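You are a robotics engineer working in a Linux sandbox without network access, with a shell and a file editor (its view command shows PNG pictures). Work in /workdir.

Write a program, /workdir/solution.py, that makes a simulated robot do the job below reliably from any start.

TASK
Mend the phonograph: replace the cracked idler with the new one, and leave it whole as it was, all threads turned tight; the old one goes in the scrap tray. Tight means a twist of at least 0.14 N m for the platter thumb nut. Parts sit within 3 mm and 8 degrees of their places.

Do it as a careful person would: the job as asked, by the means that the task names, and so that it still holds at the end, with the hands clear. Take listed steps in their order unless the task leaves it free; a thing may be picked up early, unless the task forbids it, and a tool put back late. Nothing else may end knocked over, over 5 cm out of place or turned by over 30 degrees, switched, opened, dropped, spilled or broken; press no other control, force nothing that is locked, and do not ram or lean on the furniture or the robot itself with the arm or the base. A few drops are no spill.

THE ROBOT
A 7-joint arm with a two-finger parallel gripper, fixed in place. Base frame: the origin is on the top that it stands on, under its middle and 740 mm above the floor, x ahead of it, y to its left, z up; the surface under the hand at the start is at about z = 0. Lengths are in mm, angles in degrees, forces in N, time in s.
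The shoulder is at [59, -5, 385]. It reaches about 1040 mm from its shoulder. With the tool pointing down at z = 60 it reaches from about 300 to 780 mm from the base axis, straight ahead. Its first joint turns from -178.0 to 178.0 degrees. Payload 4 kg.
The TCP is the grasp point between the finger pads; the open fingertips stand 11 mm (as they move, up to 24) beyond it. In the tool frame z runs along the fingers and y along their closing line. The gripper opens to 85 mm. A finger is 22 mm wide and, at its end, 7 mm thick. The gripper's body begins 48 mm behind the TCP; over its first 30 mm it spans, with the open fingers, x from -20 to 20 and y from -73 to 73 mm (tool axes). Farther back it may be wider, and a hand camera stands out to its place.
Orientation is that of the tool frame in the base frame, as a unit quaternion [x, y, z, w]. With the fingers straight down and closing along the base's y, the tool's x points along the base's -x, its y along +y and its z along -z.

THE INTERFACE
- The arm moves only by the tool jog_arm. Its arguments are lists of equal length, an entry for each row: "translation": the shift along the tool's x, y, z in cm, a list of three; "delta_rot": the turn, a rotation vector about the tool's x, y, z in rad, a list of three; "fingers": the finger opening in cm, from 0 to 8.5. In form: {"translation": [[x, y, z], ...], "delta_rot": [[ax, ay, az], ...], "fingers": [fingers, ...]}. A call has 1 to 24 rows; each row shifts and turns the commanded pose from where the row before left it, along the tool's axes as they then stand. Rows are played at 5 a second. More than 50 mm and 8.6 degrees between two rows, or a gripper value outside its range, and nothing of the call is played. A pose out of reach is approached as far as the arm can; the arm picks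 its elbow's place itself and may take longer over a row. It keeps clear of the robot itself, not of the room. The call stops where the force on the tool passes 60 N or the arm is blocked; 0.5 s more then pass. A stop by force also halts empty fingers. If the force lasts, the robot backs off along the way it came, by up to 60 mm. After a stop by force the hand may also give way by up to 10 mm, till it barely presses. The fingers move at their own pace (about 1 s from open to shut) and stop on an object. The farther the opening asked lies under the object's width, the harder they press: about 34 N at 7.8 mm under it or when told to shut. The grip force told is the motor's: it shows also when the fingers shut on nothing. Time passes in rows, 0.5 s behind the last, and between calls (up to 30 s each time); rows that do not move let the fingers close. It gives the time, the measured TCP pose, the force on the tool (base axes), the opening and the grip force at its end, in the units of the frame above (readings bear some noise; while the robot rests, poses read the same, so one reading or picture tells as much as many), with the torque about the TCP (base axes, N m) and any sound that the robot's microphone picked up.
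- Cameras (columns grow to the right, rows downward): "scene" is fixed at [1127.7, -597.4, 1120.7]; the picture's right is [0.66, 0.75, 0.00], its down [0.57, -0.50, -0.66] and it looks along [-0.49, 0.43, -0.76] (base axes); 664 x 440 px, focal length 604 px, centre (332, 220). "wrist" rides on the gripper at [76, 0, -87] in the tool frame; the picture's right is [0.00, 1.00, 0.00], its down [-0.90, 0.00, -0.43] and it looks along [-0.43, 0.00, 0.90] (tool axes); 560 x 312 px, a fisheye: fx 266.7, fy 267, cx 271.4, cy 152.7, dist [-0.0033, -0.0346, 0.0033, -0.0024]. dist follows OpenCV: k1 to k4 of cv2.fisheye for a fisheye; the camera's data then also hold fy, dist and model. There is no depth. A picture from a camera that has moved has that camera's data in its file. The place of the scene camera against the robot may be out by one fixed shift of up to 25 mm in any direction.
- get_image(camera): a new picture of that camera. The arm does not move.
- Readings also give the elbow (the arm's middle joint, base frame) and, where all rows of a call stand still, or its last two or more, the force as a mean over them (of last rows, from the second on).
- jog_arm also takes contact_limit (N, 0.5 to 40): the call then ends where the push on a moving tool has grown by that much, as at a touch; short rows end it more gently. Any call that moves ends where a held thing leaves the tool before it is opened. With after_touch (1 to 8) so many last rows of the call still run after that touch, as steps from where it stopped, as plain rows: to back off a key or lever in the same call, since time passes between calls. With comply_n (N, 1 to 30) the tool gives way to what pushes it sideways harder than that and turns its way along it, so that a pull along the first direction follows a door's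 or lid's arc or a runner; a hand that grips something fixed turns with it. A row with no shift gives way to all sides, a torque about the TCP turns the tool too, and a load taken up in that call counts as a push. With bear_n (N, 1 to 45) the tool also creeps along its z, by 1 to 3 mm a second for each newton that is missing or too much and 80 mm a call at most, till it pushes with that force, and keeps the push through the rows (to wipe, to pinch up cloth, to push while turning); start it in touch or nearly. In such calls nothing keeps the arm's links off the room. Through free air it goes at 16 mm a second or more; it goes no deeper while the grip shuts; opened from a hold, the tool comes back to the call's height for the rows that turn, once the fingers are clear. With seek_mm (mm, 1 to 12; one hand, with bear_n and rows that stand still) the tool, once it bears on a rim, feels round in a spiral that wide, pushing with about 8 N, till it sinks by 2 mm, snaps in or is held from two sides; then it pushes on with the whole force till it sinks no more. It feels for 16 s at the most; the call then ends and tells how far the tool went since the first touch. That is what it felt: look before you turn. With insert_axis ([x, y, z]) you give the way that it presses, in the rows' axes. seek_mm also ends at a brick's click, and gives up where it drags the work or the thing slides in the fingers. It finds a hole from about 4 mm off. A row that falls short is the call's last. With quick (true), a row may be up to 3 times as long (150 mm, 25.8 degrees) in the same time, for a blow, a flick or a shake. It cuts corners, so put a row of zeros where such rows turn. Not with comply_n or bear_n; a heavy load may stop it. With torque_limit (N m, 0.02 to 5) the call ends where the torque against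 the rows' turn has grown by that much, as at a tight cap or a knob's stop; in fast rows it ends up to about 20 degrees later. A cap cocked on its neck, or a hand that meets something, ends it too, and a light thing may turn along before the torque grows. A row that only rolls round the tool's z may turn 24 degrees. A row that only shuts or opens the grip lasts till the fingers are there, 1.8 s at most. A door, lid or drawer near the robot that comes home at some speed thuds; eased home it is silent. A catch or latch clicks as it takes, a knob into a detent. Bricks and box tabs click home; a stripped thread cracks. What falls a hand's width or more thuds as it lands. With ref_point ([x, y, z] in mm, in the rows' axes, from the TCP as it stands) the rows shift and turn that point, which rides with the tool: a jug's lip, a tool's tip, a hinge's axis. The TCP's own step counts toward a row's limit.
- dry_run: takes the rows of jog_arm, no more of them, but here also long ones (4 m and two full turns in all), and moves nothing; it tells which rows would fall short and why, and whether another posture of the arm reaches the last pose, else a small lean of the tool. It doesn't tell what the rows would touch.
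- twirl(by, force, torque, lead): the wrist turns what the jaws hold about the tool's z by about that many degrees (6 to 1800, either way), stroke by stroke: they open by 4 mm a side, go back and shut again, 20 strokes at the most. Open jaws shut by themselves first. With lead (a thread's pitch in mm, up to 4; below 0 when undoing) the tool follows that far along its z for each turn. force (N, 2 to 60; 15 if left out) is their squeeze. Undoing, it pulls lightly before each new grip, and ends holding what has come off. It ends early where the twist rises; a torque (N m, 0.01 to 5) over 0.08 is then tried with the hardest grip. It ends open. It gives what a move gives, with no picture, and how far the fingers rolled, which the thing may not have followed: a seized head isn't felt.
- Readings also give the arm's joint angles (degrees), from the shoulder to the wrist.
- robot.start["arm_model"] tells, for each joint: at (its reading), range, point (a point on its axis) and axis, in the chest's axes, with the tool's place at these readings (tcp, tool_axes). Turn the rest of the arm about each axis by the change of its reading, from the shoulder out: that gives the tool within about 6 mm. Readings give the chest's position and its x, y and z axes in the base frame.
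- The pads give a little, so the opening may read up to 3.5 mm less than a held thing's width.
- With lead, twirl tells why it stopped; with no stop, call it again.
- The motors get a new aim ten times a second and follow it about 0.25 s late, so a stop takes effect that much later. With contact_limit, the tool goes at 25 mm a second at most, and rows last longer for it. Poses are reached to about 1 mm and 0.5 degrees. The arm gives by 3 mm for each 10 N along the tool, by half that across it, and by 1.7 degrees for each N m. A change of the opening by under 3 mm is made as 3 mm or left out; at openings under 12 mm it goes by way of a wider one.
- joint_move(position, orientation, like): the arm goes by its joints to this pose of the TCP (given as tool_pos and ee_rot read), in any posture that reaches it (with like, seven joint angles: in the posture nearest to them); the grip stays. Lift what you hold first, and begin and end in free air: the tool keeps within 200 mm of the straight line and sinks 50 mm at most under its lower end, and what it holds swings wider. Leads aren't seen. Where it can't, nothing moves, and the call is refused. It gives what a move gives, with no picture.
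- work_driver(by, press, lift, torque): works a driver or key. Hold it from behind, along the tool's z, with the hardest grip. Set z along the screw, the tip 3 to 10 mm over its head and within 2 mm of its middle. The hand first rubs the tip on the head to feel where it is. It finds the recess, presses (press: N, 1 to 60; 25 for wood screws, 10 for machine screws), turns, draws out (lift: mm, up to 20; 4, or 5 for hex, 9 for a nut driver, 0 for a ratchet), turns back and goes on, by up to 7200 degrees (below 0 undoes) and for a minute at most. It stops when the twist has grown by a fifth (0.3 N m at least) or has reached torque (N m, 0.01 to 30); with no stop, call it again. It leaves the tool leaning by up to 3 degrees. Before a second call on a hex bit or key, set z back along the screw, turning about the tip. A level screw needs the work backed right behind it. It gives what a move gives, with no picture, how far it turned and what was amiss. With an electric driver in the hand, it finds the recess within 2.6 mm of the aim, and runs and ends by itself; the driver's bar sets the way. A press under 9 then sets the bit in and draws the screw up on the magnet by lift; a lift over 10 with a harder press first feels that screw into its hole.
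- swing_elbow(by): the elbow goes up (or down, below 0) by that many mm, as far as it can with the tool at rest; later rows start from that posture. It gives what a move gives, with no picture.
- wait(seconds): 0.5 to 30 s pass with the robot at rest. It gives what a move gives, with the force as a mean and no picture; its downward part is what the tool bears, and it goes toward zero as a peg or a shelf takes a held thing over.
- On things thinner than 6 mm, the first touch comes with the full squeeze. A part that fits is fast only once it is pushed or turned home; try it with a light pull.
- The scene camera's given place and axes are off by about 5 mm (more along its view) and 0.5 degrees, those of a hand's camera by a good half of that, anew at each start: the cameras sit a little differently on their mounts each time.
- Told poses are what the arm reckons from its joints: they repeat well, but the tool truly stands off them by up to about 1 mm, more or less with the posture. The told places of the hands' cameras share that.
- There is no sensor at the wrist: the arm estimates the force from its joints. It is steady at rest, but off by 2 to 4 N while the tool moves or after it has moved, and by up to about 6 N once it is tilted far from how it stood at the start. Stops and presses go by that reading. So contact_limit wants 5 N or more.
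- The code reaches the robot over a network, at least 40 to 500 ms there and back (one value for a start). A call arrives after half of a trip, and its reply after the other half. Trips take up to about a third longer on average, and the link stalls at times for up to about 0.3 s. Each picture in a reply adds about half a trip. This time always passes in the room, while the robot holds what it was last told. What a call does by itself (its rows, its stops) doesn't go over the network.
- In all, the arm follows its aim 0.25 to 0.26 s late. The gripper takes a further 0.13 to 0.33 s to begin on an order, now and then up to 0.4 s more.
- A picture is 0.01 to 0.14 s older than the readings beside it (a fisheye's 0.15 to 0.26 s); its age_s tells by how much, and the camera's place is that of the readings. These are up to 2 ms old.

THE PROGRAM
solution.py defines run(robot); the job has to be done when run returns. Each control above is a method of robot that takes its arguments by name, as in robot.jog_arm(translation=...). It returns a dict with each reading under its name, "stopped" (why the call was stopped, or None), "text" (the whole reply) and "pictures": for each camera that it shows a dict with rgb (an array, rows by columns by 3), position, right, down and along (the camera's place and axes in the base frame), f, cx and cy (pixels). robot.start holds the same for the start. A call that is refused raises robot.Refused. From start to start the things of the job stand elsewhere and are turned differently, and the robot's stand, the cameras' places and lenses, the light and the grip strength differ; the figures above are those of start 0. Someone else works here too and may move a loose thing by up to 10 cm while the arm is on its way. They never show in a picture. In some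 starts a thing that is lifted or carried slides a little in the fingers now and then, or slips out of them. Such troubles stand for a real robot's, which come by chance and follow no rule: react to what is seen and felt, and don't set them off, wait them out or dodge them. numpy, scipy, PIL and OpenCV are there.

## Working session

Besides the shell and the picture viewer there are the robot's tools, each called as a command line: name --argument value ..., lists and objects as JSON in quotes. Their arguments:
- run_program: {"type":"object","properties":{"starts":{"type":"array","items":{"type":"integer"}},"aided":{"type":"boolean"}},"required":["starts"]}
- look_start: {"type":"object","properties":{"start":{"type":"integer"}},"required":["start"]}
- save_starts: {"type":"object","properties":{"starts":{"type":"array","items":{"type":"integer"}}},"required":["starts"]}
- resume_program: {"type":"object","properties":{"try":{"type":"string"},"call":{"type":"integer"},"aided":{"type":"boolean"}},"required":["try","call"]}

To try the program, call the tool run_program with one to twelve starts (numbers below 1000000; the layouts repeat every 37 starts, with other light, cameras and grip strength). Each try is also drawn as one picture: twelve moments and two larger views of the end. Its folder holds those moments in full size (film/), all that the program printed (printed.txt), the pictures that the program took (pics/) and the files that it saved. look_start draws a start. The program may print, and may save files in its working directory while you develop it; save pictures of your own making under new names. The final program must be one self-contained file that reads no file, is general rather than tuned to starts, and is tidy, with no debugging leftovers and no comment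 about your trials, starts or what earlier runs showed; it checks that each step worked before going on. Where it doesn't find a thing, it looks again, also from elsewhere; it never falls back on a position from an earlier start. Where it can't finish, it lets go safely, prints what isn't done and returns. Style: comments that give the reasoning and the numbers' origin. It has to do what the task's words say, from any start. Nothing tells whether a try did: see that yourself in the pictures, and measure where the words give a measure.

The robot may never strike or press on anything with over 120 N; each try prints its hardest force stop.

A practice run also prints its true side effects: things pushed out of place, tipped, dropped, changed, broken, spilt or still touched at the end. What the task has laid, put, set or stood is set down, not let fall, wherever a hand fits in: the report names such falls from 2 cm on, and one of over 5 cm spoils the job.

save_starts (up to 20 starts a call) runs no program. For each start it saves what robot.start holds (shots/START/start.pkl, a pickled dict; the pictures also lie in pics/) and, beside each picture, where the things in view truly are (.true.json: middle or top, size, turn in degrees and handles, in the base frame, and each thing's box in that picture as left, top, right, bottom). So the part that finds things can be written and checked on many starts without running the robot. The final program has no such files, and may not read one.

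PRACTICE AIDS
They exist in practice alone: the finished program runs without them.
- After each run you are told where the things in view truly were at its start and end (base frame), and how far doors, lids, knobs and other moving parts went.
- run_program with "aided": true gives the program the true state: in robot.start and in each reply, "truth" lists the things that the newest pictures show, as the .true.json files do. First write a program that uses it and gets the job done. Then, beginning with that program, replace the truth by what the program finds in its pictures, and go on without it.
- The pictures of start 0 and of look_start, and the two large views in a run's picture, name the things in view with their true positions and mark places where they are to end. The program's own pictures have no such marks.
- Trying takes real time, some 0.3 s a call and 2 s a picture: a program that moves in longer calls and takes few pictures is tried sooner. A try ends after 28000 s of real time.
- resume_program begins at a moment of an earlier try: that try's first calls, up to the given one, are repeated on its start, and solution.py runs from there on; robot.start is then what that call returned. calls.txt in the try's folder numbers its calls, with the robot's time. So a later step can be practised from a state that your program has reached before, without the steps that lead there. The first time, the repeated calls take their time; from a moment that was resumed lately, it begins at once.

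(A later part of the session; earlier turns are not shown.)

```bash
cd /workdir; cat /tmp/a.txt; echo ------; cat /tmp/b.txt; ls; wc -l src/*.py
```

```text
14 141 pla  87   0 2.0 [-1  1  0] tilt 0  0s 
14 173 pla  87   0 2.0 [-2  1  0] tilt 1  0s 
18 128 pla 108  19 2.0 [2 1 0] tilt 19  0s 
18 151 pla 108  19 2.0 [0 3 0] tilt 17  0s 
18 177 pla  93  20 2.0 [-1 -1  0] tilt 18  0s 
20 180 cap   6   0 1.0 [1 0 0] tilt 0 [] 2s 
22 127 pla  87   0 2.0 [-1  1 -1] tilt 0  0s 
22 150 pla  87   0 2.0 [-1  2 -1] tilt 1  0s 
22 175 pla  58  25 2.0 [ 1 -2  1] tilt 25  0s 
36 150 cap  82   0 5.9 [ 0  1 -2] tilt 0 [] 1s 
36 274 pla  35   8 2.0 [0 2 0] tilt 7  0s 
36 300 pla  24   0 2.0 [2 2 0] tilt 0  0s 
36 325 pla  24   0 2.0 [3 3 0] tilt 0  0s 
5  127 pla  83  41 2.0 [-2 -1  2] tilt 39  0s 
5  150 pla  82  41 2.0 [-2 -2  2] tilt 40  0s 
7  153 cap   6 180 7.9 [0 0 0] tilt 0 [] 1s 
9  127 pla  87   0 2.0 [-1  3 -1] tilt 0  0s 
9  152 pla 104  16 2.0 [ 1  2 -1] tilt 16  0s 
1  203 cap  64   0 2.0 [0 1 0] tilt 0 [] 1s 
1  242 cap  64   0 2.6 [-1  0  0] tilt 0 [] 1s 
1  282 cap   6 180 5.8 [-1  1  0] tilt 0 [] 1s 
10 229 cap  64   0 4.0 [0 0 0] tilt 0 [] 1s 
10 261 cap  64   0 4.1 [ 2 -1  0] tilt 0 [] 1s 
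10 301 cap   6 180 5.9 [ 2 -1  0] tilt 0 [] 1s 
13 205 cap  64   0 6.5 [ 1 -1  0] tilt 0 [] 1s 
13 245 cap  64   0 7.3 [0 0 0] tilt 0 [] 1s 
13 284 cap   6 180 6.7 [ 0 -1  0] tilt 0 [] 1s 
17 209 cap  64   0 4.0 [ 1 -1  0] tilt 0 [] 1s 
20 204 cap  64   0 3.4 [ 0 -1  0] tilt 0 [] 1s 
20 245 cap  64   0 1.3 [ 0 -1  0] tilt 0 [] 1s 
20 284 cap   6   0 4.4 [ 0 -1  0] tilt 0 [] 1s 
21 196 cap  64   0 4.7 [ 0 -1  0] tilt 0 [] 1s 
21 236 cap  64   0 4.9 [ 0 -2  0] tilt 0 [] 1s 
21 275 cap   6 180 5.3 [ 0 -1  0] tilt 0 [] 1s 
24 202 cap  64   0 4.2 [1 0 0] tilt 0 [] 1s 
24 236 cap  64   0 1.5 [ 0 -2  0] tilt 0 [] 1s 
24 274 cap   6   0 3.9 [ 1 -1  0] tilt 0 [] 1s 
26 202 cap  64   0 4.5 [0 0 0] tilt 0 [] 1s 
26 242 cap  64   0 4.3 [-2  0  0] tilt 0 [] 1s 
26 280 cap   6   0 8.1 [0 1 0] tilt 0 [] 1s 
28 204 cap  64   0 3.2 [-1  1  0] tilt 0 [] 1s 
28 243 cap  64   0 2.9 [-1  0  0] tilt 0 [] 1s 
28 283 cap   6 180 3.1 [0 1 0] tilt 0 [] 1s 
30 200 cap  64   0 3.6 [ 0 -1  0] tilt 0 [] 1s 
30 239 cap  64   0 5.6 [0 0 0] tilt 0 [] 1s 
30 271 cap   6   0 6.2 [1 0 0] tilt 0 [] 1s 
33 197 cap  64   0 2.0 [ 0 -1  0] tilt 0 [] 1s 
33 237 cap  64   0 3.7 [1 0 0] tilt 0 [] 1s 
33 270 cap   6   0 4.9 [1 1 0] tilt 0 [] 1s 
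------
14 114 thu   9   0 3.4 [ 3 -1  0] tilt 0 [] 1s 
15 114 thu   9   0 4.2 [1 1 0] tilt 0 [] 1s 
16 164 cra  69   0 2.0 [-1 -1  0] tilt 0  0s 
16 190 cra  65 173 1.7 [ 0 -2 -1] tilt 0  0s 
18 241 cra  10 180 1.5 [ 0 -1 -4] tilt 0  0s 
2  164 cra  64   0 2.2 [1 0 0] tilt 0  0s 
2  189 cra   6 180 2.1 [-2 -1  0] tilt 0  0s 
20 114 thu 104   0 2.5 [ 2 -2  0] tilt 0 [] 1s 
20 209 cra  15  27 1.6 [ 1  5 -6] tilt 29  0s !!
20 232 cra  17  32 1.7 [2 1 3] tilt 22  0s 
20 282 cra  10   0 1.6 [ 1  1 -4] tilt 0  0s 
20 307 new  20 126 1.0 [  2  -2 -14] tilt 0  1s !!
22 246 cra  21  52 1.0 [-5  1  0] tilt 47  0s !!
28 115 thu 103   1 3.0 [329 -70 -94] tilt 0 [] 1s !!
28 138 thu 103   1 2.8 [ 315 -146  -94] tilt 0 [] 1s !!
28 163 thu   9   0 4.9 [ 1 -5  0] tilt 0 [] 1s 
36 205 new   6   0 4.3 [0 0 0] tilt 0  0s 
9  215 cra   6   0 2.0 [1 5 0] tilt 0  0s !!
9  240 cra   6   0 2.4 [0 2 0] tilt 0  0s 
9  268 cra  10   0 1.3 [ 1  2 -4] tilt 0  1s 
9  296 new   6 180 2.9 [2 2 0] tilt 0  0s 
1  124 thu  66 165 3.2 [0 3 0] tilt 0 [] 1s 
1  324 new  64   0 3.2 [-1  1  0] tilt 0  0s 
1 365 new idler 22 90 NONE
10 124 thu 103   0 3.2 [-3  0  0] tilt 0 [] 1s 
10 344 new  64   0 2.9 [1 0 0] tilt 0  0s 
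10 384 new  50  37 1.5 [ 0 -1  1] tilt 37  0s 
13 124 thu  67 180 5.7 [ 1 -1  0] tilt 0 [] 1s 
13 326 new  64   0 3.2 [2 0 0] tilt 0  1s 
13 367 new   6 180 4.4 [ 0 -2  0] tilt 0  0s 
17 131 thu  67 180 2.6 [1 0 0] tilt 0 [] 1s 
17 257 new  64   0 2.8 [ 2 -1  0] tilt 0  0s 
20 124 thu  67 180 2.9 [ 0 -2  0] tilt 0 [] 1s 
20 326 new  64   0 2.7 [ 0 -1  0] tilt 0  0s 
21 124 thu   9   0 5.7 [-1 -1  0] tilt 0 [] 1s 
21 317 new  64   0 3.1 [ 0 -1  0] tilt 0  0s 
24 124 thu  67 180 3.5 [ 0 -2  0] tilt 0 [] 1s 
24 310 new  64   0 2.8 [ 0 -1  0] tilt 0  0s 
26 124 thu  67 180 3.0 [-1  2  0] tilt 0 [] 1s 
26 321 new  64   0 3.2 [-1  0  0] tilt 0  0s 
28 124 thu 102   1 1.6 [ 0 -2  2] tilt 0 [] 1s 
28 325 new  64   0 2.6 [-1 -1  0] tilt 0  0s 
28 365 new   6 180 3.5 [-1 -1  0] tilt 0  1s 
3  123 thu 102   1 4.7 [ 5 -3  2] tilt 0 [] 1s !!
3  202 new  64   0 3.4 [0 0 0] tilt 0  0s 
3  241 new   6 180 2.8 [-2  1  0] tilt 0  0s 
30 123 thu  67   0 2.4 [ 0 -3  0] tilt 0 [] 1s 
30 314 new  71  27 2.3 [1 0 1] tilt 26  0s 
33 124 thu  67 180 4.3 [ 1 -1  0] tilt 0 [] 1s 
33 307 new  64   0 3.2 [0 0 0] tilt 0  0s 
33 346 new  38   0 3.6 [ 0 -2  0] tilt 0  0s 
build.py
cal1.py
col2.py
col3.py
dev.py
dk1.py
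dk2.py
drops.py
ed.py
ex1.py
exp.py
exp_fall.py
eye10.py
fd.py
ff1.py
ff2.py
ff3.py
ff4.py
fl.py
lg.sh
lib0.py
mm.py
mont.py
od1.py
od2.py
od3.py
od4.py
oj.py
pics
pj.py
plan.py
plot.py
rim1.py
rm1.py
runs
shots
solution.py
src
src_022
src_025
start0
t1.py
t10.py
t2.py
t3.py
t4.py
t5.py
t6.py
t7.py
t8.py
t9.py
tab.py
tr.py
truthfind.py
v
vis0.py
zoom.py
   20 src/a_head.py
    6 src/a_head0.py
  160 src/b_arm.py
  203 src/c_view.py
  284 src/d_find.py
  948 src/e_job.py
   61 src/z_dev.py
 1682 total
```

```bash
cd /workdir; cat src/a_head.py src/b_arm.py
```

```text
"""Replace the cracked idler of a phonograph."""

from dataclasses import dataclass

import cv2
import numpy as np
from scipy import ndimage, optimize
from scipy.spatial.transform import Rotation as Rot

OPEN = 85.0
UP = np.array([0, 0, 1.0])


class Trouble(Exception):
    """A step that did not work."""


class OutOfReach(Trouble):
    """No stance of the arm gets at a part."""


# ------------------------------------------------------------------- the arm

def unit(degrees):
    return np.array([np.cos(np.radians(degrees)), np.sin(np.radians(degrees))])


def bearing(v):
    return float(np.degrees(np.arctan2(v[1], v[0])))


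def wrap(degrees):
    return (degrees + 180) % 360 - 180


def at(xy, z):
    return np.array([xy[0], xy[1], z], float)


def tool_frame(heading, pitch=0.0):
    """Fingers down, the camera on the side of `heading`.  `pitch` swings the
    fingertips to that side about the closing line, which stays level: a part
    taken at some pitch stays upright at any heading while the pitch is kept."""
    return Rot.from_euler("ZYX", [heading, -pitch, 180], degrees=True).as_matrix()


def split_frame(frame):
    """A tool frame as a heading and a lean (a level rotation vector)."""
    axis = np.cross([0, 0, -1.0], frame[:, 2])
    size = np.linalg.norm(axis)
    lean = axis * (np.arctan2(size, -frame[2, 2]) / max(size, 1e-9))
    return bearing(Rot.from_rotvec(-lean).apply(frame[:, 0])), lean


def tip_reach(opening):
    """How far the fingertips stand beyond the TCP, measured by touching the table."""
    return float(np.interp(opening, [0, 16, 28, 44, 60, 85], [24.2, 24.4, 23.7, 21.9, 18.9, 11]))


class Arm:
    """Moves in the base frame.  Rows add to the commanded pose, not to the measured
    one (which scatters round it by 0.3 mm), so the commanded pose is kept here."""

    def __init__(self, robot):
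        self.robot = robot
        self.reply = robot.start
        self.fingers = OPEN
        model = robot.start["arm_model"]
        joints = np.array(model["point"])
        self.shoulder = at(joints[0], joints[1][2]) + robot.start["chest position"]
        self.hand_length = np.linalg.norm(joints[5] - model["tcp"])
        upper, fore = np.linalg.norm(joints[3] - joints[1]), np.linalg.norm(joints[5] - joints[3])
        # Shoulder-to-wrist spans with the elbow 22 degrees from straight and 2 from folded.
        bends = np.radians([model["range"][3][1] - 2, 22])
        self.spans = np.sqrt(upper ** 2 + fore ** 2 + 2 * upper * fore * np.cos(bends))
        self.resync()

    pos = property(lambda self: np.array(self.reply["tool_pos"], float))
    frame = property(lambda self: Rot.from_quat(self.reply["ee_rot"]).as_matrix())
    force = property(lambda self: np.array(self.reply["wrist_force"], float))
    twist = property(lambda self: self.reply["moment"][2])
    width = property(lambda self: self.reply["grip_width"])

    def resync(self):
        self.aim, self.aim_frame = self.pos, self.frame

    def outward(self, xy):
        return bearing(xy[:2] - self.shoulder[:2])

    def wrist_roll(self):
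        """The heading counted from outward, on the same turn as the last joint."""
        last_joint = self.reply["joint angles"][6]
        return last_joint + wrap(split_frame(self.aim_frame)[0] - self.outward(self.aim) - last_joint)

    def reaches(self, point, heading, pitch):
        wrist = point - self.hand_length * tool_frame(heading, pitch)[:, 2]
        return self.spans[0] <= np.linalg.norm(wrist - self.shoulder) <= self.spans[1]

    def twisted(self):
        """The plain posture has the elbow up, and joints 3 and 5 within 85 degrees at any
        roll of the hand.  The arm may start in another one, or get there through the
        straight wrist that it has close to its base; it then runs into joint limits."""
        joints = self.reply["joint angles"]
        return max(abs(joints[2]), abs(joints[4])) > 95

    def unfold(self, point):
        """Go by the joints to a point high over the table, into the plain posture.  The
        robot does not find that for every pose, so several rolls are tried."""
        azimuth = self.outward(point)
        for roll in (-90, 0, 90, -45, 45):
            try:
                self.reply = self.robot.joint_move(
                    position=point.tolist(), like=[azimuth, 25, 0, 95, 0, 60, roll],
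                    orientation=Rot.from_matrix(tool_frame(azimuth + roll)).as_quat().tolist())
            except self.robot.Refused:
                continue
            self.resync()
            if not self.twisted() and not self.reply["stopped"]:
                return
        raise Trouble("the arm does not get into its plain posture")

    def follow(self, points, heading=None, pitch=0.0, step=40.0, rest=0, **options):
        """Go along a polyline while turning evenly to heading and pitch (no heading:
        keep the frame).  Returns False where the robot cut the move short."""
        points = np.vstack([self.aim, points])
        along = np.r_[0, np.cumsum(np.linalg.norm(np.diff(points, axis=0), axis=1))]
        first, lean = split_frame(self.aim_frame)
        turn, swing = 0.0, np.zeros(3)
        if heading is not None:
            # The last joint has +-175 degrees about "camera outward": turn the way
            # that keeps it in there, which is not always the shorter one.
            azimuth = self.outward(points[-1])
            turn = wrap(heading - azimuth) - self.wrist_roll() + wrap(azimuth - self.outward(points[0]))
            swing = split_frame(tool_frame(heading, pitch))[1] - lean
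        # A row may turn 8.6 degrees at most.
        angle = abs(turn) + np.degrees(np.linalg.norm(swing))
        count = int(max(1, np.ceil(along[-1] / step), np.ceil(angle / 8)))
        shares = np.r_[np.linspace(0, 1, count + 1), np.ones(rest)]
        path = np.array([np.interp(shares * along[-1], along, c) for c in points.T]).T
        frames = [Rot.from_rotvec(lean + s * swing).as_matrix() @ tool_frame(first + s * turn)
                  for s in shares]
        for begin in range(0, len(shares) - 1, 24):
            rows = range(begin, min(begin + 24, len(shares) - 1))
            self.reply = self.robot.jog_arm(
                translation=[(frames[i].T @ (path[i + 1] - path[i]) / 10).tolist() for i in rows],
                delta_rot=[Rot.from_matrix(frames[i].T @ frames[i + 1]).as_rotvec().tolist()
                           for i in rows],
                fingers=[self.fingers / 10] * len(rows), **options)
            if self.reply["stopped"] or "out of reach" in self.reply["text"]:
                self.resync()
                return False
        self.aim, self.aim_frame = path[-1], frames[-1]
        return True

    def move(self, points, heading=None, pitch=0.0, **options):
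        """A move through free air.  There the measured pose tells of the commanded
        one, so part of the gap is booked against the command: this wears off the
        error that each resync brings in."""
        if not self.follow(points, heading, pitch, **options):
            raise Trouble(f"a move fell short: {self.reply['stopped'] or 'out of reach'}")
        self.aim = self.aim + 0.4 * (self.pos - self.aim)
        gap = Rot.from_matrix(self.frame @ self.aim_frame.T).as_rotvec()
        self.aim_frame = Rot.from_rotvec(0.4 * gap).as_matrix() @ self.aim_frame

    def set_fingers(self, opening):
        self.fingers = opening
        self.follow(self.aim, rest=1)

    def roll_to(self, roll, step=20.0):
        """Turn the upright hand on the spot; such rows may be longer than others."""
        turn = np.radians(self.wrist_roll() - roll)
        count = int(abs(turn) / np.radians(step)) + 1
        for rows in np.array_split(range(count), count // 25 + 1):
            self.reply = self.robot.jog_arm(
                translation=[[0, 0, 0]] * len(rows), delta_rot=[[0, 0, turn / count]] * len(rows),
                fingers=[self.fingers / 10] * len(rows))
            if self.reply["stopped"]:
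                self.resync()
                raise Trouble(f"a turn fell short: {self.reply['stopped']}")
        self.aim_frame = self.aim_frame @ Rot.from_euler("z", turn).as_matrix()
```

```bash
cd /workdir; cat src/c_view.py
```

```text
# ------------------------------------------------------------------ pictures

class View:
    """A picture and its camera.  `mount` corrects the told pose by a shift (mm) and a
    turn (rad) in the camera's own axes, `gains` take out the colour cast, and `hand`
    (TCP, tool frame, opening) tells what the fingers hide."""

    def __init__(self, picture, mount=np.zeros(6), gains=np.ones(3), hand=None):
        self.lens, self.gains, self.hand = picture, gains, hand
        self.told_position = np.array(picture["position"], float)
        self.told_axes = np.array([picture[k] for k in ("right", "down", "along")], float)
        self.rgb = np.asarray(picture["rgb"], np.float32)
        self.set_mount(mount)

    def set_mount(self, mount):
        self.position = self.told_position + mount[:3] @ self.told_axes
        self.axes = Rot.from_rotvec(mount[3:]).as_matrix() @ self.told_axes

    def behind_fingers(self, points):
        """Whether a line of sight meets the palm, a finger (11 mm either side of the
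        tool's middle) or the links that slope back from it.  The margins are 3 mm."""
        tcp, frame, opening = self.hand
        eye, rays = (self.position - tcp) @ frame, (points - self.position) @ frame
        hidden = np.zeros(points.shape[:-1], bool)
        for x in (11, 4, -4, -11):
            share = (x - eye[0]) / np.minimum(rays[..., 0], -1e-6)
            aside = np.abs(eye[1] + share * rays[..., 1]) - opening / 2
            z = eye[2] + share * rays[..., 2]
            finger = (aside > -3) & (z < tip_reach(opening) + 3 - 1.2 * np.maximum(aside - 12, 0))
            hidden |= (share < 1) & (finger | (z < -35))
        return hidden

    def colours(self, points):
        """RGB at a 2-D array of base-frame points; NaN where they are out of sight."""
        lens = self.lens
        q = (points - self.position) @ self.axes.T
        off_axis = np.hypot(q[..., 0], q[..., 1]) + 1e-9
        angle = np.arctan2(off_axis, q[..., 2])
        if "dist" in lens:
            scale = angle * np.polyval([*lens["dist"][::-1], 1], angle ** 2) / off_axis
        else:
            scale = 1 / np.maximum(q[..., 2], 1e-6)
        # The told centre counts from a pixel's corner, the array from its middle.
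        u = lens["f"] * scale * q[..., 0] + lens["cx"] - 0.5
        v = lens.get("fy", lens["f"]) * scale * q[..., 1] + lens["cy"] - 0.5
        rows, columns = self.rgb.shape[:2]
        # The fisheye's image circle ends 63 degrees off its axis.
        seen = (angle < np.radians(61)) & (u > 1) & (u < columns - 2) & (v > 1) & (v < rows - 2)
        if self.hand:
            seen &= ~self.behind_fingers(points)
        rgb = cv2.remap(self.rgb, u.astype(np.float32), v.astype(np.float32), cv2.INTER_CUBIC)
        # Glare has lost the colour cast, so the gains fade out there.  A few grey levels
        # are added so that grain in the dark does not pass for colour.
        gains = 1 + (self.gains - 1) * (1 - glare(rgb)[..., None])
        return np.where(seen[..., None], np.maximum(rgb, 0) * gains + 5, np.nan)


def lightness(rgb):
    return np.log(rgb.mean(-1))


def darkness(rgb):
    return -lightness(rgb)


def warmth(rgb):
    """With the platter's mat taken as grey: table -0.3 to -0.5, steel and the black
    hand -0.15 to 0, the deck's plate 0.1, brass and the tray over 0.5."""
    return np.log(rgb[..., 0] / rgb[..., 2])


def redness(rgb):
    return np.log(rgb[..., 0] / rgb[..., 1])


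def yellowness(rgb):
    """Over 0.3 for the tray, also where it glares; under 0.15 for wood and the plate."""
    return np.log(rgb[..., 1] ** 2 / (rgb[..., 0] * rgb[..., 2]))


def goldness(rgb):
    return warmth(rgb) + yellowness(rgb)


def blueness(rgb):
    """The blue light alone: in it steel outshines the cream plate even where both glare."""
    return np.log(rgb[..., 2])


def glare(rgb):
    return ramp(np.minimum(rgb[..., 0], rgb[..., 1]), 225, 250)


def ramp(values, low, high):
    return np.clip((values - low) / (high - low), 0, 1)


def grid(centre, half, step, z):
    """Points of a level square round `centre`; the first index runs along x."""
    ticks = np.arange(-half, half + step / 2, step)
    x, y = np.meshgrid(centre[0] + ticks, centre[1] + ticks, indexing="ij")
    return np.stack([x, y, np.full_like(x, z, float)], -1)


def ring_mean(values, inner, outer, step):
    """The mean over a ring round each cell; NaN where under 60 % of it is in view."""
    reach = np.arange(-int(outer / step), int(outer / step) + 1) * step
    radius = np.hypot(*np.meshgrid(reach, reach))
    ring = ((radius >= inner) & (radius <= outer)).astype(np.float32)
    total, share = (cv2.filter2D(v.astype(np.float32), -1, ring / ring.sum(),
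                                 borderType=cv2.BORDER_CONSTANT)
                    for v in (np.nan_to_num(values), np.isfinite(values)))
    return np.where(share > 0.6, total / np.maximum(share, 0.6), np.nan)


def overlay(views, feature, points):
    """A feature's mean over the views that show a point, two at least.  What lies at the
    points' height stays sharp in it, and all else is blurred."""
    values = np.array([feature(view.colours(points)) for view in views])
    count = np.isfinite(values).sum(0)
    return np.where(count > 1, np.nansum(values, 0) / np.maximum(count, 1), np.nan)


@dataclass(frozen=True)
class Mark:
    """What shows a small part on any ground: at `height` over its foot, `feature` falls
    from radius `inner` to `outer` all round.  `contrast` lies between the least fall on
    the part and the greatest on other things; `plain` asks for an even top as well."""
    feature: object
    height: float
    inner: float
    outer: float
    contrast: float
    plain: float = 0.0

    def scores(self, views, feet, step):
        """Over 1 where the part stands.  Two of 16 directions may be hidden."""
        mean = cv2.GaussianBlur(overlay(views, self.feature, feet + self.height * UP), (3, 3), 0.6)
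        inside, outside = (np.array([ndimage.shift(mean, radius / step * unit(angle), order=1, cval=np.nan)
                                     for angle in np.arange(0, 360, 22.5)])
                           for radius in (self.inner, self.outer))
        fall = np.sort(np.nan_to_num(inside - outside), axis=0)[2]
        return np.nan_to_num(fall / (self.contrast + self.plain * inside.std(0)))


@dataclass(frozen=True)
class Rim:
    """A level circle on a part, across which `feature` falls going outward.  It shows
    between the angles `arc`, counted either way from the side that faces the camera."""
    radius: float
    height: float
    feature: object
    arc: tuple = (0, 180)

    def edges(self, view, foot, window, axis=UP):
        """Outward normals, and how far along each the steepest fall lies (NaN: none)."""
        angles = np.arange(-178, 180, 4)
        angles = angles[(abs(angles) >= self.arc[0]) & (abs(angles) <= self.arc[1])]
        normals = unit(angles + bearing(view.position - foot)).T
        normals = Rot.align_vectors([axis], [UP])[0].apply(np.c_[normals, np.zeros(len(angles))])
        offsets, step = np.linspace(-window, window, 41, retstep=True)
        points = foot + self.height * axis + normals[:, None] * (self.radius + offsets)[:, None]
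        profile = self.feature(view.colours(points))
        seen = np.isfinite(profile).all(1)
        if not seen.any():
            return normals[seen], np.zeros(0)
        fall = -ndimage.gaussian_filter1d(profile[seen], max(1, 0.5 / step), order=1, mode="nearest")
        peak = fall.argmax(1)
        inner = np.clip(peak, 1, 39)
        before, top, after = (fall[np.arange(len(fall)), inner + k] for k in (-1, 0, 1))
        found = offsets[inner] + step * (before - after) / (2 * (before - 2 * top + after) - 1e-9)
        return normals[seen], np.where((peak == inner) & (top > 0.03 * step), found, np.nan)


def fit_rims(view, rims, foot):
    """The place of a part, refined on its rims, and the share of them that it explains."""
    foot = np.array(foot, float)
    for window in (max(4.0, rims[0].radius / 7), 3.0, 2.0):
        normals, offsets = map(np.concatenate, zip(*(r.edges(view, foot, window) for r in rims)))
        found = np.isfinite(offsets)
        if found.sum() < 20:
            return foot, 0.0
        # Blur moves an edge the same way all round, so a common growth is fitted too.
        model = np.c_[normals[found, :2], np.ones(found.sum())]
        fit = optimize.least_squares(lambda x: np.r_[model @ x - offsets[found], x[2]],
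                                     np.zeros(3), loss="cauchy", f_scale=window / 8)
        foot[:2] += fit.x[:2]
    return foot, np.sum(np.abs(fit.fun[:-1]) < 0.5) / len(offsets)


def fit_circle(eyes, rays, radius, middle, axis, scale):
    """The circle of that radius which these lines of sight graze: its middle, its axis,
    and the spokes from the middle to where the lines meet its plane."""
    def spokes(x):
        normal = np.r_[x[3:], 1]
        return eyes + rays * ((x[:3] - eyes) @ normal / (rays @ normal))[:, None] - x[:3]

    x = optimize.least_squares(lambda x: np.r_[np.linalg.norm(spokes(x), axis=1) - radius, x[3:]],
                               np.r_[middle, axis[:2] / axis[2]], loss="cauchy", f_scale=scale,
                               x_scale=[1, 1, 1, 0.02, 0.02]).x
    return x[:3], np.r_[x[3:], 1] / np.linalg.norm(np.r_[x[3:], 1]), spokes(x)
```

```bash
cd /workdir; cat src/d_find.py
```

```text
# ----------------------------------------------------------------- the things
# Each spot_* function scores a level view for its thing: about 1 where the thing
# stands alone, under 0.5 elsewhere.  The radii are those of the things, with a gap
# where a slanting view shows their sides.

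def off_table(rgb):
    return ramp(warmth(rgb), -0.28, -0.16)


def brass(rgb):
    return ramp(warmth(rgb), 0.15, 0.4)


def yellow(rgb):
    return ramp(yellowness(rgb), 0.17, 0.25) * ramp(warmth(rgb), 0.1, 0.2)


def spot_deck(rgb, step):
    """The platter's mat, an evenly dark disc on the cream plate, with the deck's red
    case round it; the robot's dark foot has no red near."""
    light = lightness(rgb)
    mat = ring_mean(light, 45, 72, step)
    spread = np.sqrt(np.maximum(ring_mean(light ** 2, 45, 72, step) - mat ** 2, 0))
    red = ring_mean(ramp(redness(rgb), 0.3, 0.5), 90, 190, step)
    return ((ring_mean(light, 86, 100, step) - mat - 1.5 * spread) / 0.7
            + 0.5 * ramp(np.nan_to_num(red), 0, 0.02) - 0.25)


def spot_platter(rgb, step):
    return ring_mean(off_table(rgb), 40, 83, step) - ring_mean(off_table(rgb), 88, 108, step)


def spot_nut(rgb, step):
    return ring_mean(brass(rgb), 0, 11, step) - 1.5 * ring_mean(brass(rgb), 24, 32, step)


def spot_cap(rgb, step):
    return (ring_mean(off_table(rgb) - brass(rgb), 0, 6, step)
            - 1.5 * ring_mean(off_table(rgb), 15, 22, step))


def spot_new_idler(rgb, step):
    """Black and steel but for its bush, with a tyre darker than the table round it."""
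    island = (ring_mean(off_table(rgb) - brass(rgb), 9, 19, step)
              - ring_mean(off_table(rgb), 32, 40, step))
    tyre = ring_mean(lightness(rgb), 30, 38, step) - ring_mean(lightness(rgb), 17, 23, step)
    return 0.65 * island + 0.35 * ramp(tyre, 0.1, 0.35)


def spot_old_idler(rgb, step):
    brown = ramp(redness(rgb), 0.06, 0.16) * (1 - yellow(rgb))
    return ring_mean(brown, 10, 17, step) - ring_mean(brown, 28, 36, step)


def spot_tray(rgb, step):
    """A yellow 120 x 100 rectangle at any turn.  Cells out of sight count for nothing,
    so the edges that do show fix its place.  Its floor may glare nearly white."""
    tray = np.maximum(yellow(rgb), glare(rgb))
    votes = np.nan_to_num(2 * tray - 1).astype(np.float32)
    cells = grid((0, 0), 80, step, 0)[..., :2]
    shapes = [ramp(60 - abs(cells @ unit(yaw)), -2, 2) * ramp(50 - abs(cells @ unit(yaw + 90)), -2, 2)
              for yaw in range(0, 180, 10)]
    covered = np.max([cv2.filter2D(votes, -1, s / s.sum()) for s in shapes], axis=0)
    return 1.1 * covered - 2 * ring_mean(np.nan_to_num(tray), 90, 105, step)


def sheen(rgb):
    """Sets bare steel off from the table whether it mirrors the sky or the hand."""
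    return warmth(rgb) + 0.5 * lightness(rgb)


@dataclass(frozen=True)
class Thing:
    """Sizes in mm, measured in pictures and by touch.  Heights count from its foot."""
    name: str
    radius: float
    height: float
    spot: object
    level: float           # the height at which `spot` looks
    rims: tuple = ()
    mark: Mark = None
    width: float = 0.0     # where the fingers take it
    tips: float = 2.3      # how high the fingertips then stay


MAT = Rim(79.5, 32, darkness, (0, 120))
DECK = Thing("deck", 175, 130, spot_deck, 95, (Rim(MAT.radius, 95, darkness, MAT.arc),))
TRAY = Thing("scrap tray", 80, 22, spot_tray, 14)
PLATTER = Thing("platter", 85, 48, spot_platter, 32, (MAT,), width=38, tips=34.5)
NUT = Thing("thumb nut", 14, 17, spot_nut, 14,
            (Rim(12.7, 14.8, warmth, (100, 180)), Rim(13.3, 0.5, warmth, (0, 80))),
            Mark(goldness, 13, 9, 16.5, 0.27), width=28)
CAP = Thing("cap", 8, 11, spot_cap, 10, (Rim(8, 10.3, sheen),),
            Mark(blueness, 10.3, 5, 11, 0.03, plain=3), width=16)
# The idlers are the same either way up.  Their rims and marks lie between face and tyre.
NEW_IDLER = Thing("new idler", 22, 12, spot_new_idler, 9, (Rim(16.3, 9, lightness),),
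                  Mark(lightness, 10, 12, 19, 0.25), width=44)
OLD_IDLER = Thing("cracked idler", 22, 12, spot_old_idler, 9, (Rim(16, 7.9, warmth),),
                  Mark(warmth, 9, 12, 19, 0.2), width=44)

# The height of each part's foot in the whole phonograph.
SEAT = {DECK: 0.0, PLATTER: 63.0, NUT: 111.0, OLD_IDLER: 63.0, NEW_IDLER: 63.0, CAP: 75.0}
# How much higher it stands when it is set on top of its pin.
ON_TOP = {PLATTER: 55.5, NUT: 11.0, OLD_IDLER: 19.5, NEW_IDLER: 19.5, CAP: 8.0}


def spot(view, thing, near, within, allowed=None):
    """The best score for a thing within that distance of `near`, and its foot there."""
    step = float(np.clip(thing.radius / 12, 1.5, 4))
    points = grid(near, within + thing.radius + 25, step, near[2] + thing.level)
    score = np.nan_to_num(thing.spot(view.colours(points), step))
    score *= np.linalg.norm(points[..., :2] - near[:2], axis=-1) <= within
    if allowed:
        score *= allowed(points)
    score = ndimage.gaussian_filter(np.maximum(score, 0), 0.7)
    best = np.unravel_index(score.argmax(), score.shape)
    return score[best], at(points[best], near[2])


def mat_colour(views, spindle):
    points = grid(spindle, 70, 4, SEAT[PLATTER] + MAT.height)
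    radius = np.linalg.norm(points[..., :2] - spindle[:2], axis=-1)
    return np.nanmedian([view.colours(points)[(radius > 45) & (radius < 70)] for view in views], axis=(0, 1))


def fallen_platter(views, near, mat_light):
    """The foot and axis of the platter however it lies, or None: a circle is fitted to
    the lines of sight that graze the mat, which is the largest patch of dark grey."""
    points, eyes, rays = grid(near, 260, 2, 70), [np.zeros((0, 3))], [np.zeros((0, 3))]
    for view in views:
        rgb = cv2.GaussianBlur(view.colours(points), (3, 3), 0)
        grey = (abs(warmth(rgb)) < 0.17) & (abs(redness(rgb)) < 0.12) & (lightness(rgb) < mat_light + 0.4)
        patches, count = ndimage.label(ndimage.binary_opening(grey, np.ones((7, 7))))
        if count:
            mat = patches == 1 + np.bincount(patches.ravel())[1:].argmax()
            hull = cv2.fillConvexPoly(np.uint8(mat), cv2.convexHull(cv2.findNonZero(np.uint8(mat))), 1)
            in_sight = ndimage.minimum_filter(np.isfinite(rgb[..., 0]), 13, mode="constant")
            rays.append(points[mat & in_sight & ~ndimage.binary_erosion(hull)] - view.position)
            eyes.append(np.tile(view.position, (len(rays[-1]), 1)))
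    eyes, rays = np.concatenate(eyes), np.concatenate(rays)
    if len(rays) < 200:
        return None
    middle, axis = np.median(eyes + rays, axis=0), UP
    for scale in (20, 5, 1.5):
        middle, axis, spokes = fit_circle(eyes, rays, MAT.radius, middle, axis, scale)
    fitting = spokes[abs(np.linalg.norm(spokes, axis=1) - MAT.radius) < 3]
    sectors = np.unique(np.degrees(np.arctan2(fitting[:, 1], fitting[:, 0])) // 15)
    log("fallen platter", middle, axis, len(fitting) / len(rays), len(sectors))  # DEV
    if len(fitting) < 0.6 * len(rays) or len(sectors) < 16 or not 20 < middle[2] < 180:
        return None
    return middle - MAT.height * axis, axis


def fallen_idler(views, part, foot):
    """The foot and axis of an idler seen near `foot`, which may lean on something."""
    rim, fitted, axis = part.rims[0], foot, UP
    for window in (7, 4, 2.5, 2):
        eyes, rays, middle = [], [], fitted + rim.height * axis
        for view in views:
            normals, offsets = rim.edges(view, fitted, window, axis)
            rays.extend((middle + normals * (rim.radius + offsets)[:, None] - view.position)[np.isfinite(offsets)])
            eyes.extend([view.position] * (len(rays) - len(eyes)))
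        if len(rays) < 60:
            return foot, UP
        middle, axis, _ = fit_circle(np.array(eyes), np.array(rays), rim.radius, middle, axis, window / 4)
        fitted = middle - rim.height * axis
    # The fit's lean scatters by up to 15 degrees on an idler that lies flat.
    return (fitted, axis) if 0.4 < axis[2] < np.cos(np.radians(15)) else (foot, UP)


def shows_hole(views, part, foot):
    """The nut and the cap are closed on top; upside down they show a 5 mm hole."""
    points = grid(foot, 12, 0.5, foot[2] + part.height)
    light = overlay(views, lightness, points)
    depth = np.nan_to_num(ring_mean(light, 4.5, 6, 0.5) - ring_mean(light, 0, 2, 0.5))
    depth = depth[np.linalg.norm(points[..., :2] - foot[:2], axis=-1) < part.radius / 4].max()
    log("hole", depth)  # DEV
    return depth > 0.2


def calibrate(views, spindle):
    """Fit the hand camera's mount to the mat's edge as seen from several heights and
    sides.  Returns the mount, the spindle's place and the share of the edge that fits."""
    level = SEAT[PLATTER] + MAT.height
    # How far off the mount may be (mm, rad), the place (free) and the mat's radius.
    spread = np.r_[4, 4, 8, 0.008, 0.008, 0.008, 1e3, 1e3, 0.5]
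    start = values = np.r_[np.zeros(6), spindle[:2], MAT.radius]
    for window in (14, 5, 2.5):
        foot, rays, looked = at(values[6:8], SEAT[PLATTER]), [], 0
        for view in views:
            view.set_mount(values[:6])
            normals, offsets = MAT.edges(view, foot, window)
            edge = at(foot, level) + normals * (MAT.radius + offsets)[:, None]
            rays.append((edge[np.isfinite(offsets)] - view.position) @ view.axes.T)
            looked += len(offsets)

        def misfit(x):
            gaps = []
            for view, own in zip(views, rays):
                view.set_mount(x[:6])
                ways = own @ view.axes
                edge = view.position + ways * (level - view.position[2]) / ways[:, 2:]
                gaps.append(np.linalg.norm(edge[:, :2] - x[6:8], axis=1) - x[8])
            return np.concatenate([(x - start) / spread, *gaps])

        fit = optimize.least_squares(misfit, values, loss="soft_l1", f_scale=0.3,
                                     x_scale=np.minimum(spread, 4))
        values = fit.x
    return values[:6], values[6:8], np.sum(np.abs(fit.fun[9:]) < 1) / max(looked, 1)


class Room:
    """A height map of the table: bare top, low things, the deck, and all the rest,
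    which counts as tall: the leaflet, the robot's stand, and what lies off the table."""

    STEP, LOW, PLATE, TALL = 5.0, 22.0, 58.0, 300.0
    # The deck as boxes in mm from the spindle, x towards the tonearm (middle, half sizes,
    # top): its case, the motor's shaft with the idler's stud, the spindle, the tonearm.
    BOXES = (((30, 0), (138, 106), PLATE), ((-40, -35), (12, 20), 83),
             ((0, 0), (6, 6), 119), ((126, 0), (18, 90), 122))

    def __init__(self, views, places):
        self.places = places
        self.points = grid((400, 0), 900, self.STEP, 0)
        # One clear sight of the top is enough: in other views something may hide it.
        bare = np.any([cv2.blur((warmth(v.colours(self.points)) < -0.22) * 1.0, (3, 3)) > 0.6
                       for v in views], axis=0)

        def misfit(yaw):
            """The deck is turned the way that leaves bare top round it and none within it."""
            outside = self.beyond(self.BOXES[0], yaw)
            return 2 * bare[outside < 0].mean() - bare[(outside > 15) & (outside < 40)].mean()

        self.yaw = min(range(0, 360, 2), key=misfit)
        outside = self.beyond(self.BOXES[0], self.yaw)
        # Seen from aside, the deck hides up to 45 mm of the top round it.
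        rest = ~bare & (outside > 45)
        if TRAY in places:
            rest &= self.distance(places[TRAY]) > TRAY.radius + 5
        tall = ndimage.minimum_filter(rest, 13, mode="nearest")
        tall = ndimage.binary_dilation(tall, np.ones((3, 3)), 10, rest)
        self.fixed = np.select([tall, ~bare], [self.TALL, self.LOW], 0.0)
        for box in self.BOXES:
            self.fixed[self.beyond(box, self.yaw) < 0] = box[2]
        self.top = (outside > 0) & ~ndimage.minimum_filter(tall, 5)
        self.leeway = ndimage.distance_transform_edt(~tall) * self.STEP

    def beyond(self, box, yaw):
        offsets = (self.points[..., :2] - self.places[DECK][:2]) @ np.c_[unit(yaw), unit(yaw + 90)]
        return np.max(np.abs(offsets - box[0]) - box[1], axis=-1)

    def distance(self, place):
        return np.linalg.norm(self.points[..., :2] - place[:2], axis=-1)

    def read(self, values, points):
        cells = np.rint((points[..., :2] - self.points[0, 0, :2]) / self.STEP).astype(int)
        cells = np.clip(cells, 0, len(values) - 1)
        return values[cells[..., 0], cells[..., 1]]

    def on_table(self, points):
        return self.read(self.top, points)

    def block(self, place, radius):
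        self.fixed = np.maximum(self.fixed, self.LOW * (self.distance(place) < radius))

    def heights(self, without=None):
        """The map with the loose things at their present places, one of them left out."""
        heights = self.fixed.copy()
        if without in self.places:
            heights[(self.distance(self.places[without]) < without.radius + 12) & (heights <= self.LOW)] = 0
        for thing, foot in self.places.items():
            if thing not in (without, DECK):
                distance = self.distance(foot)
                tops = np.where((thing is PLATTER) & (distance > PLATTER.width / 2 + 3), MAT.height, thing.height)
                heights = np.maximum(heights, (foot[2] + tops) * (distance < thing.radius))
        return heights

    def highest(self, heights, radius):
        """For each cell, the highest thing on the table within that distance."""
        cells = 2 * int(radius / self.STEP + 0.5) + 1
        return cv2.dilate(np.where(heights < self.TALL, heights, 0),
                          cv2.getStructuringElement(cv2.MORPH_ELLIPSE, (cells, cells)))
```

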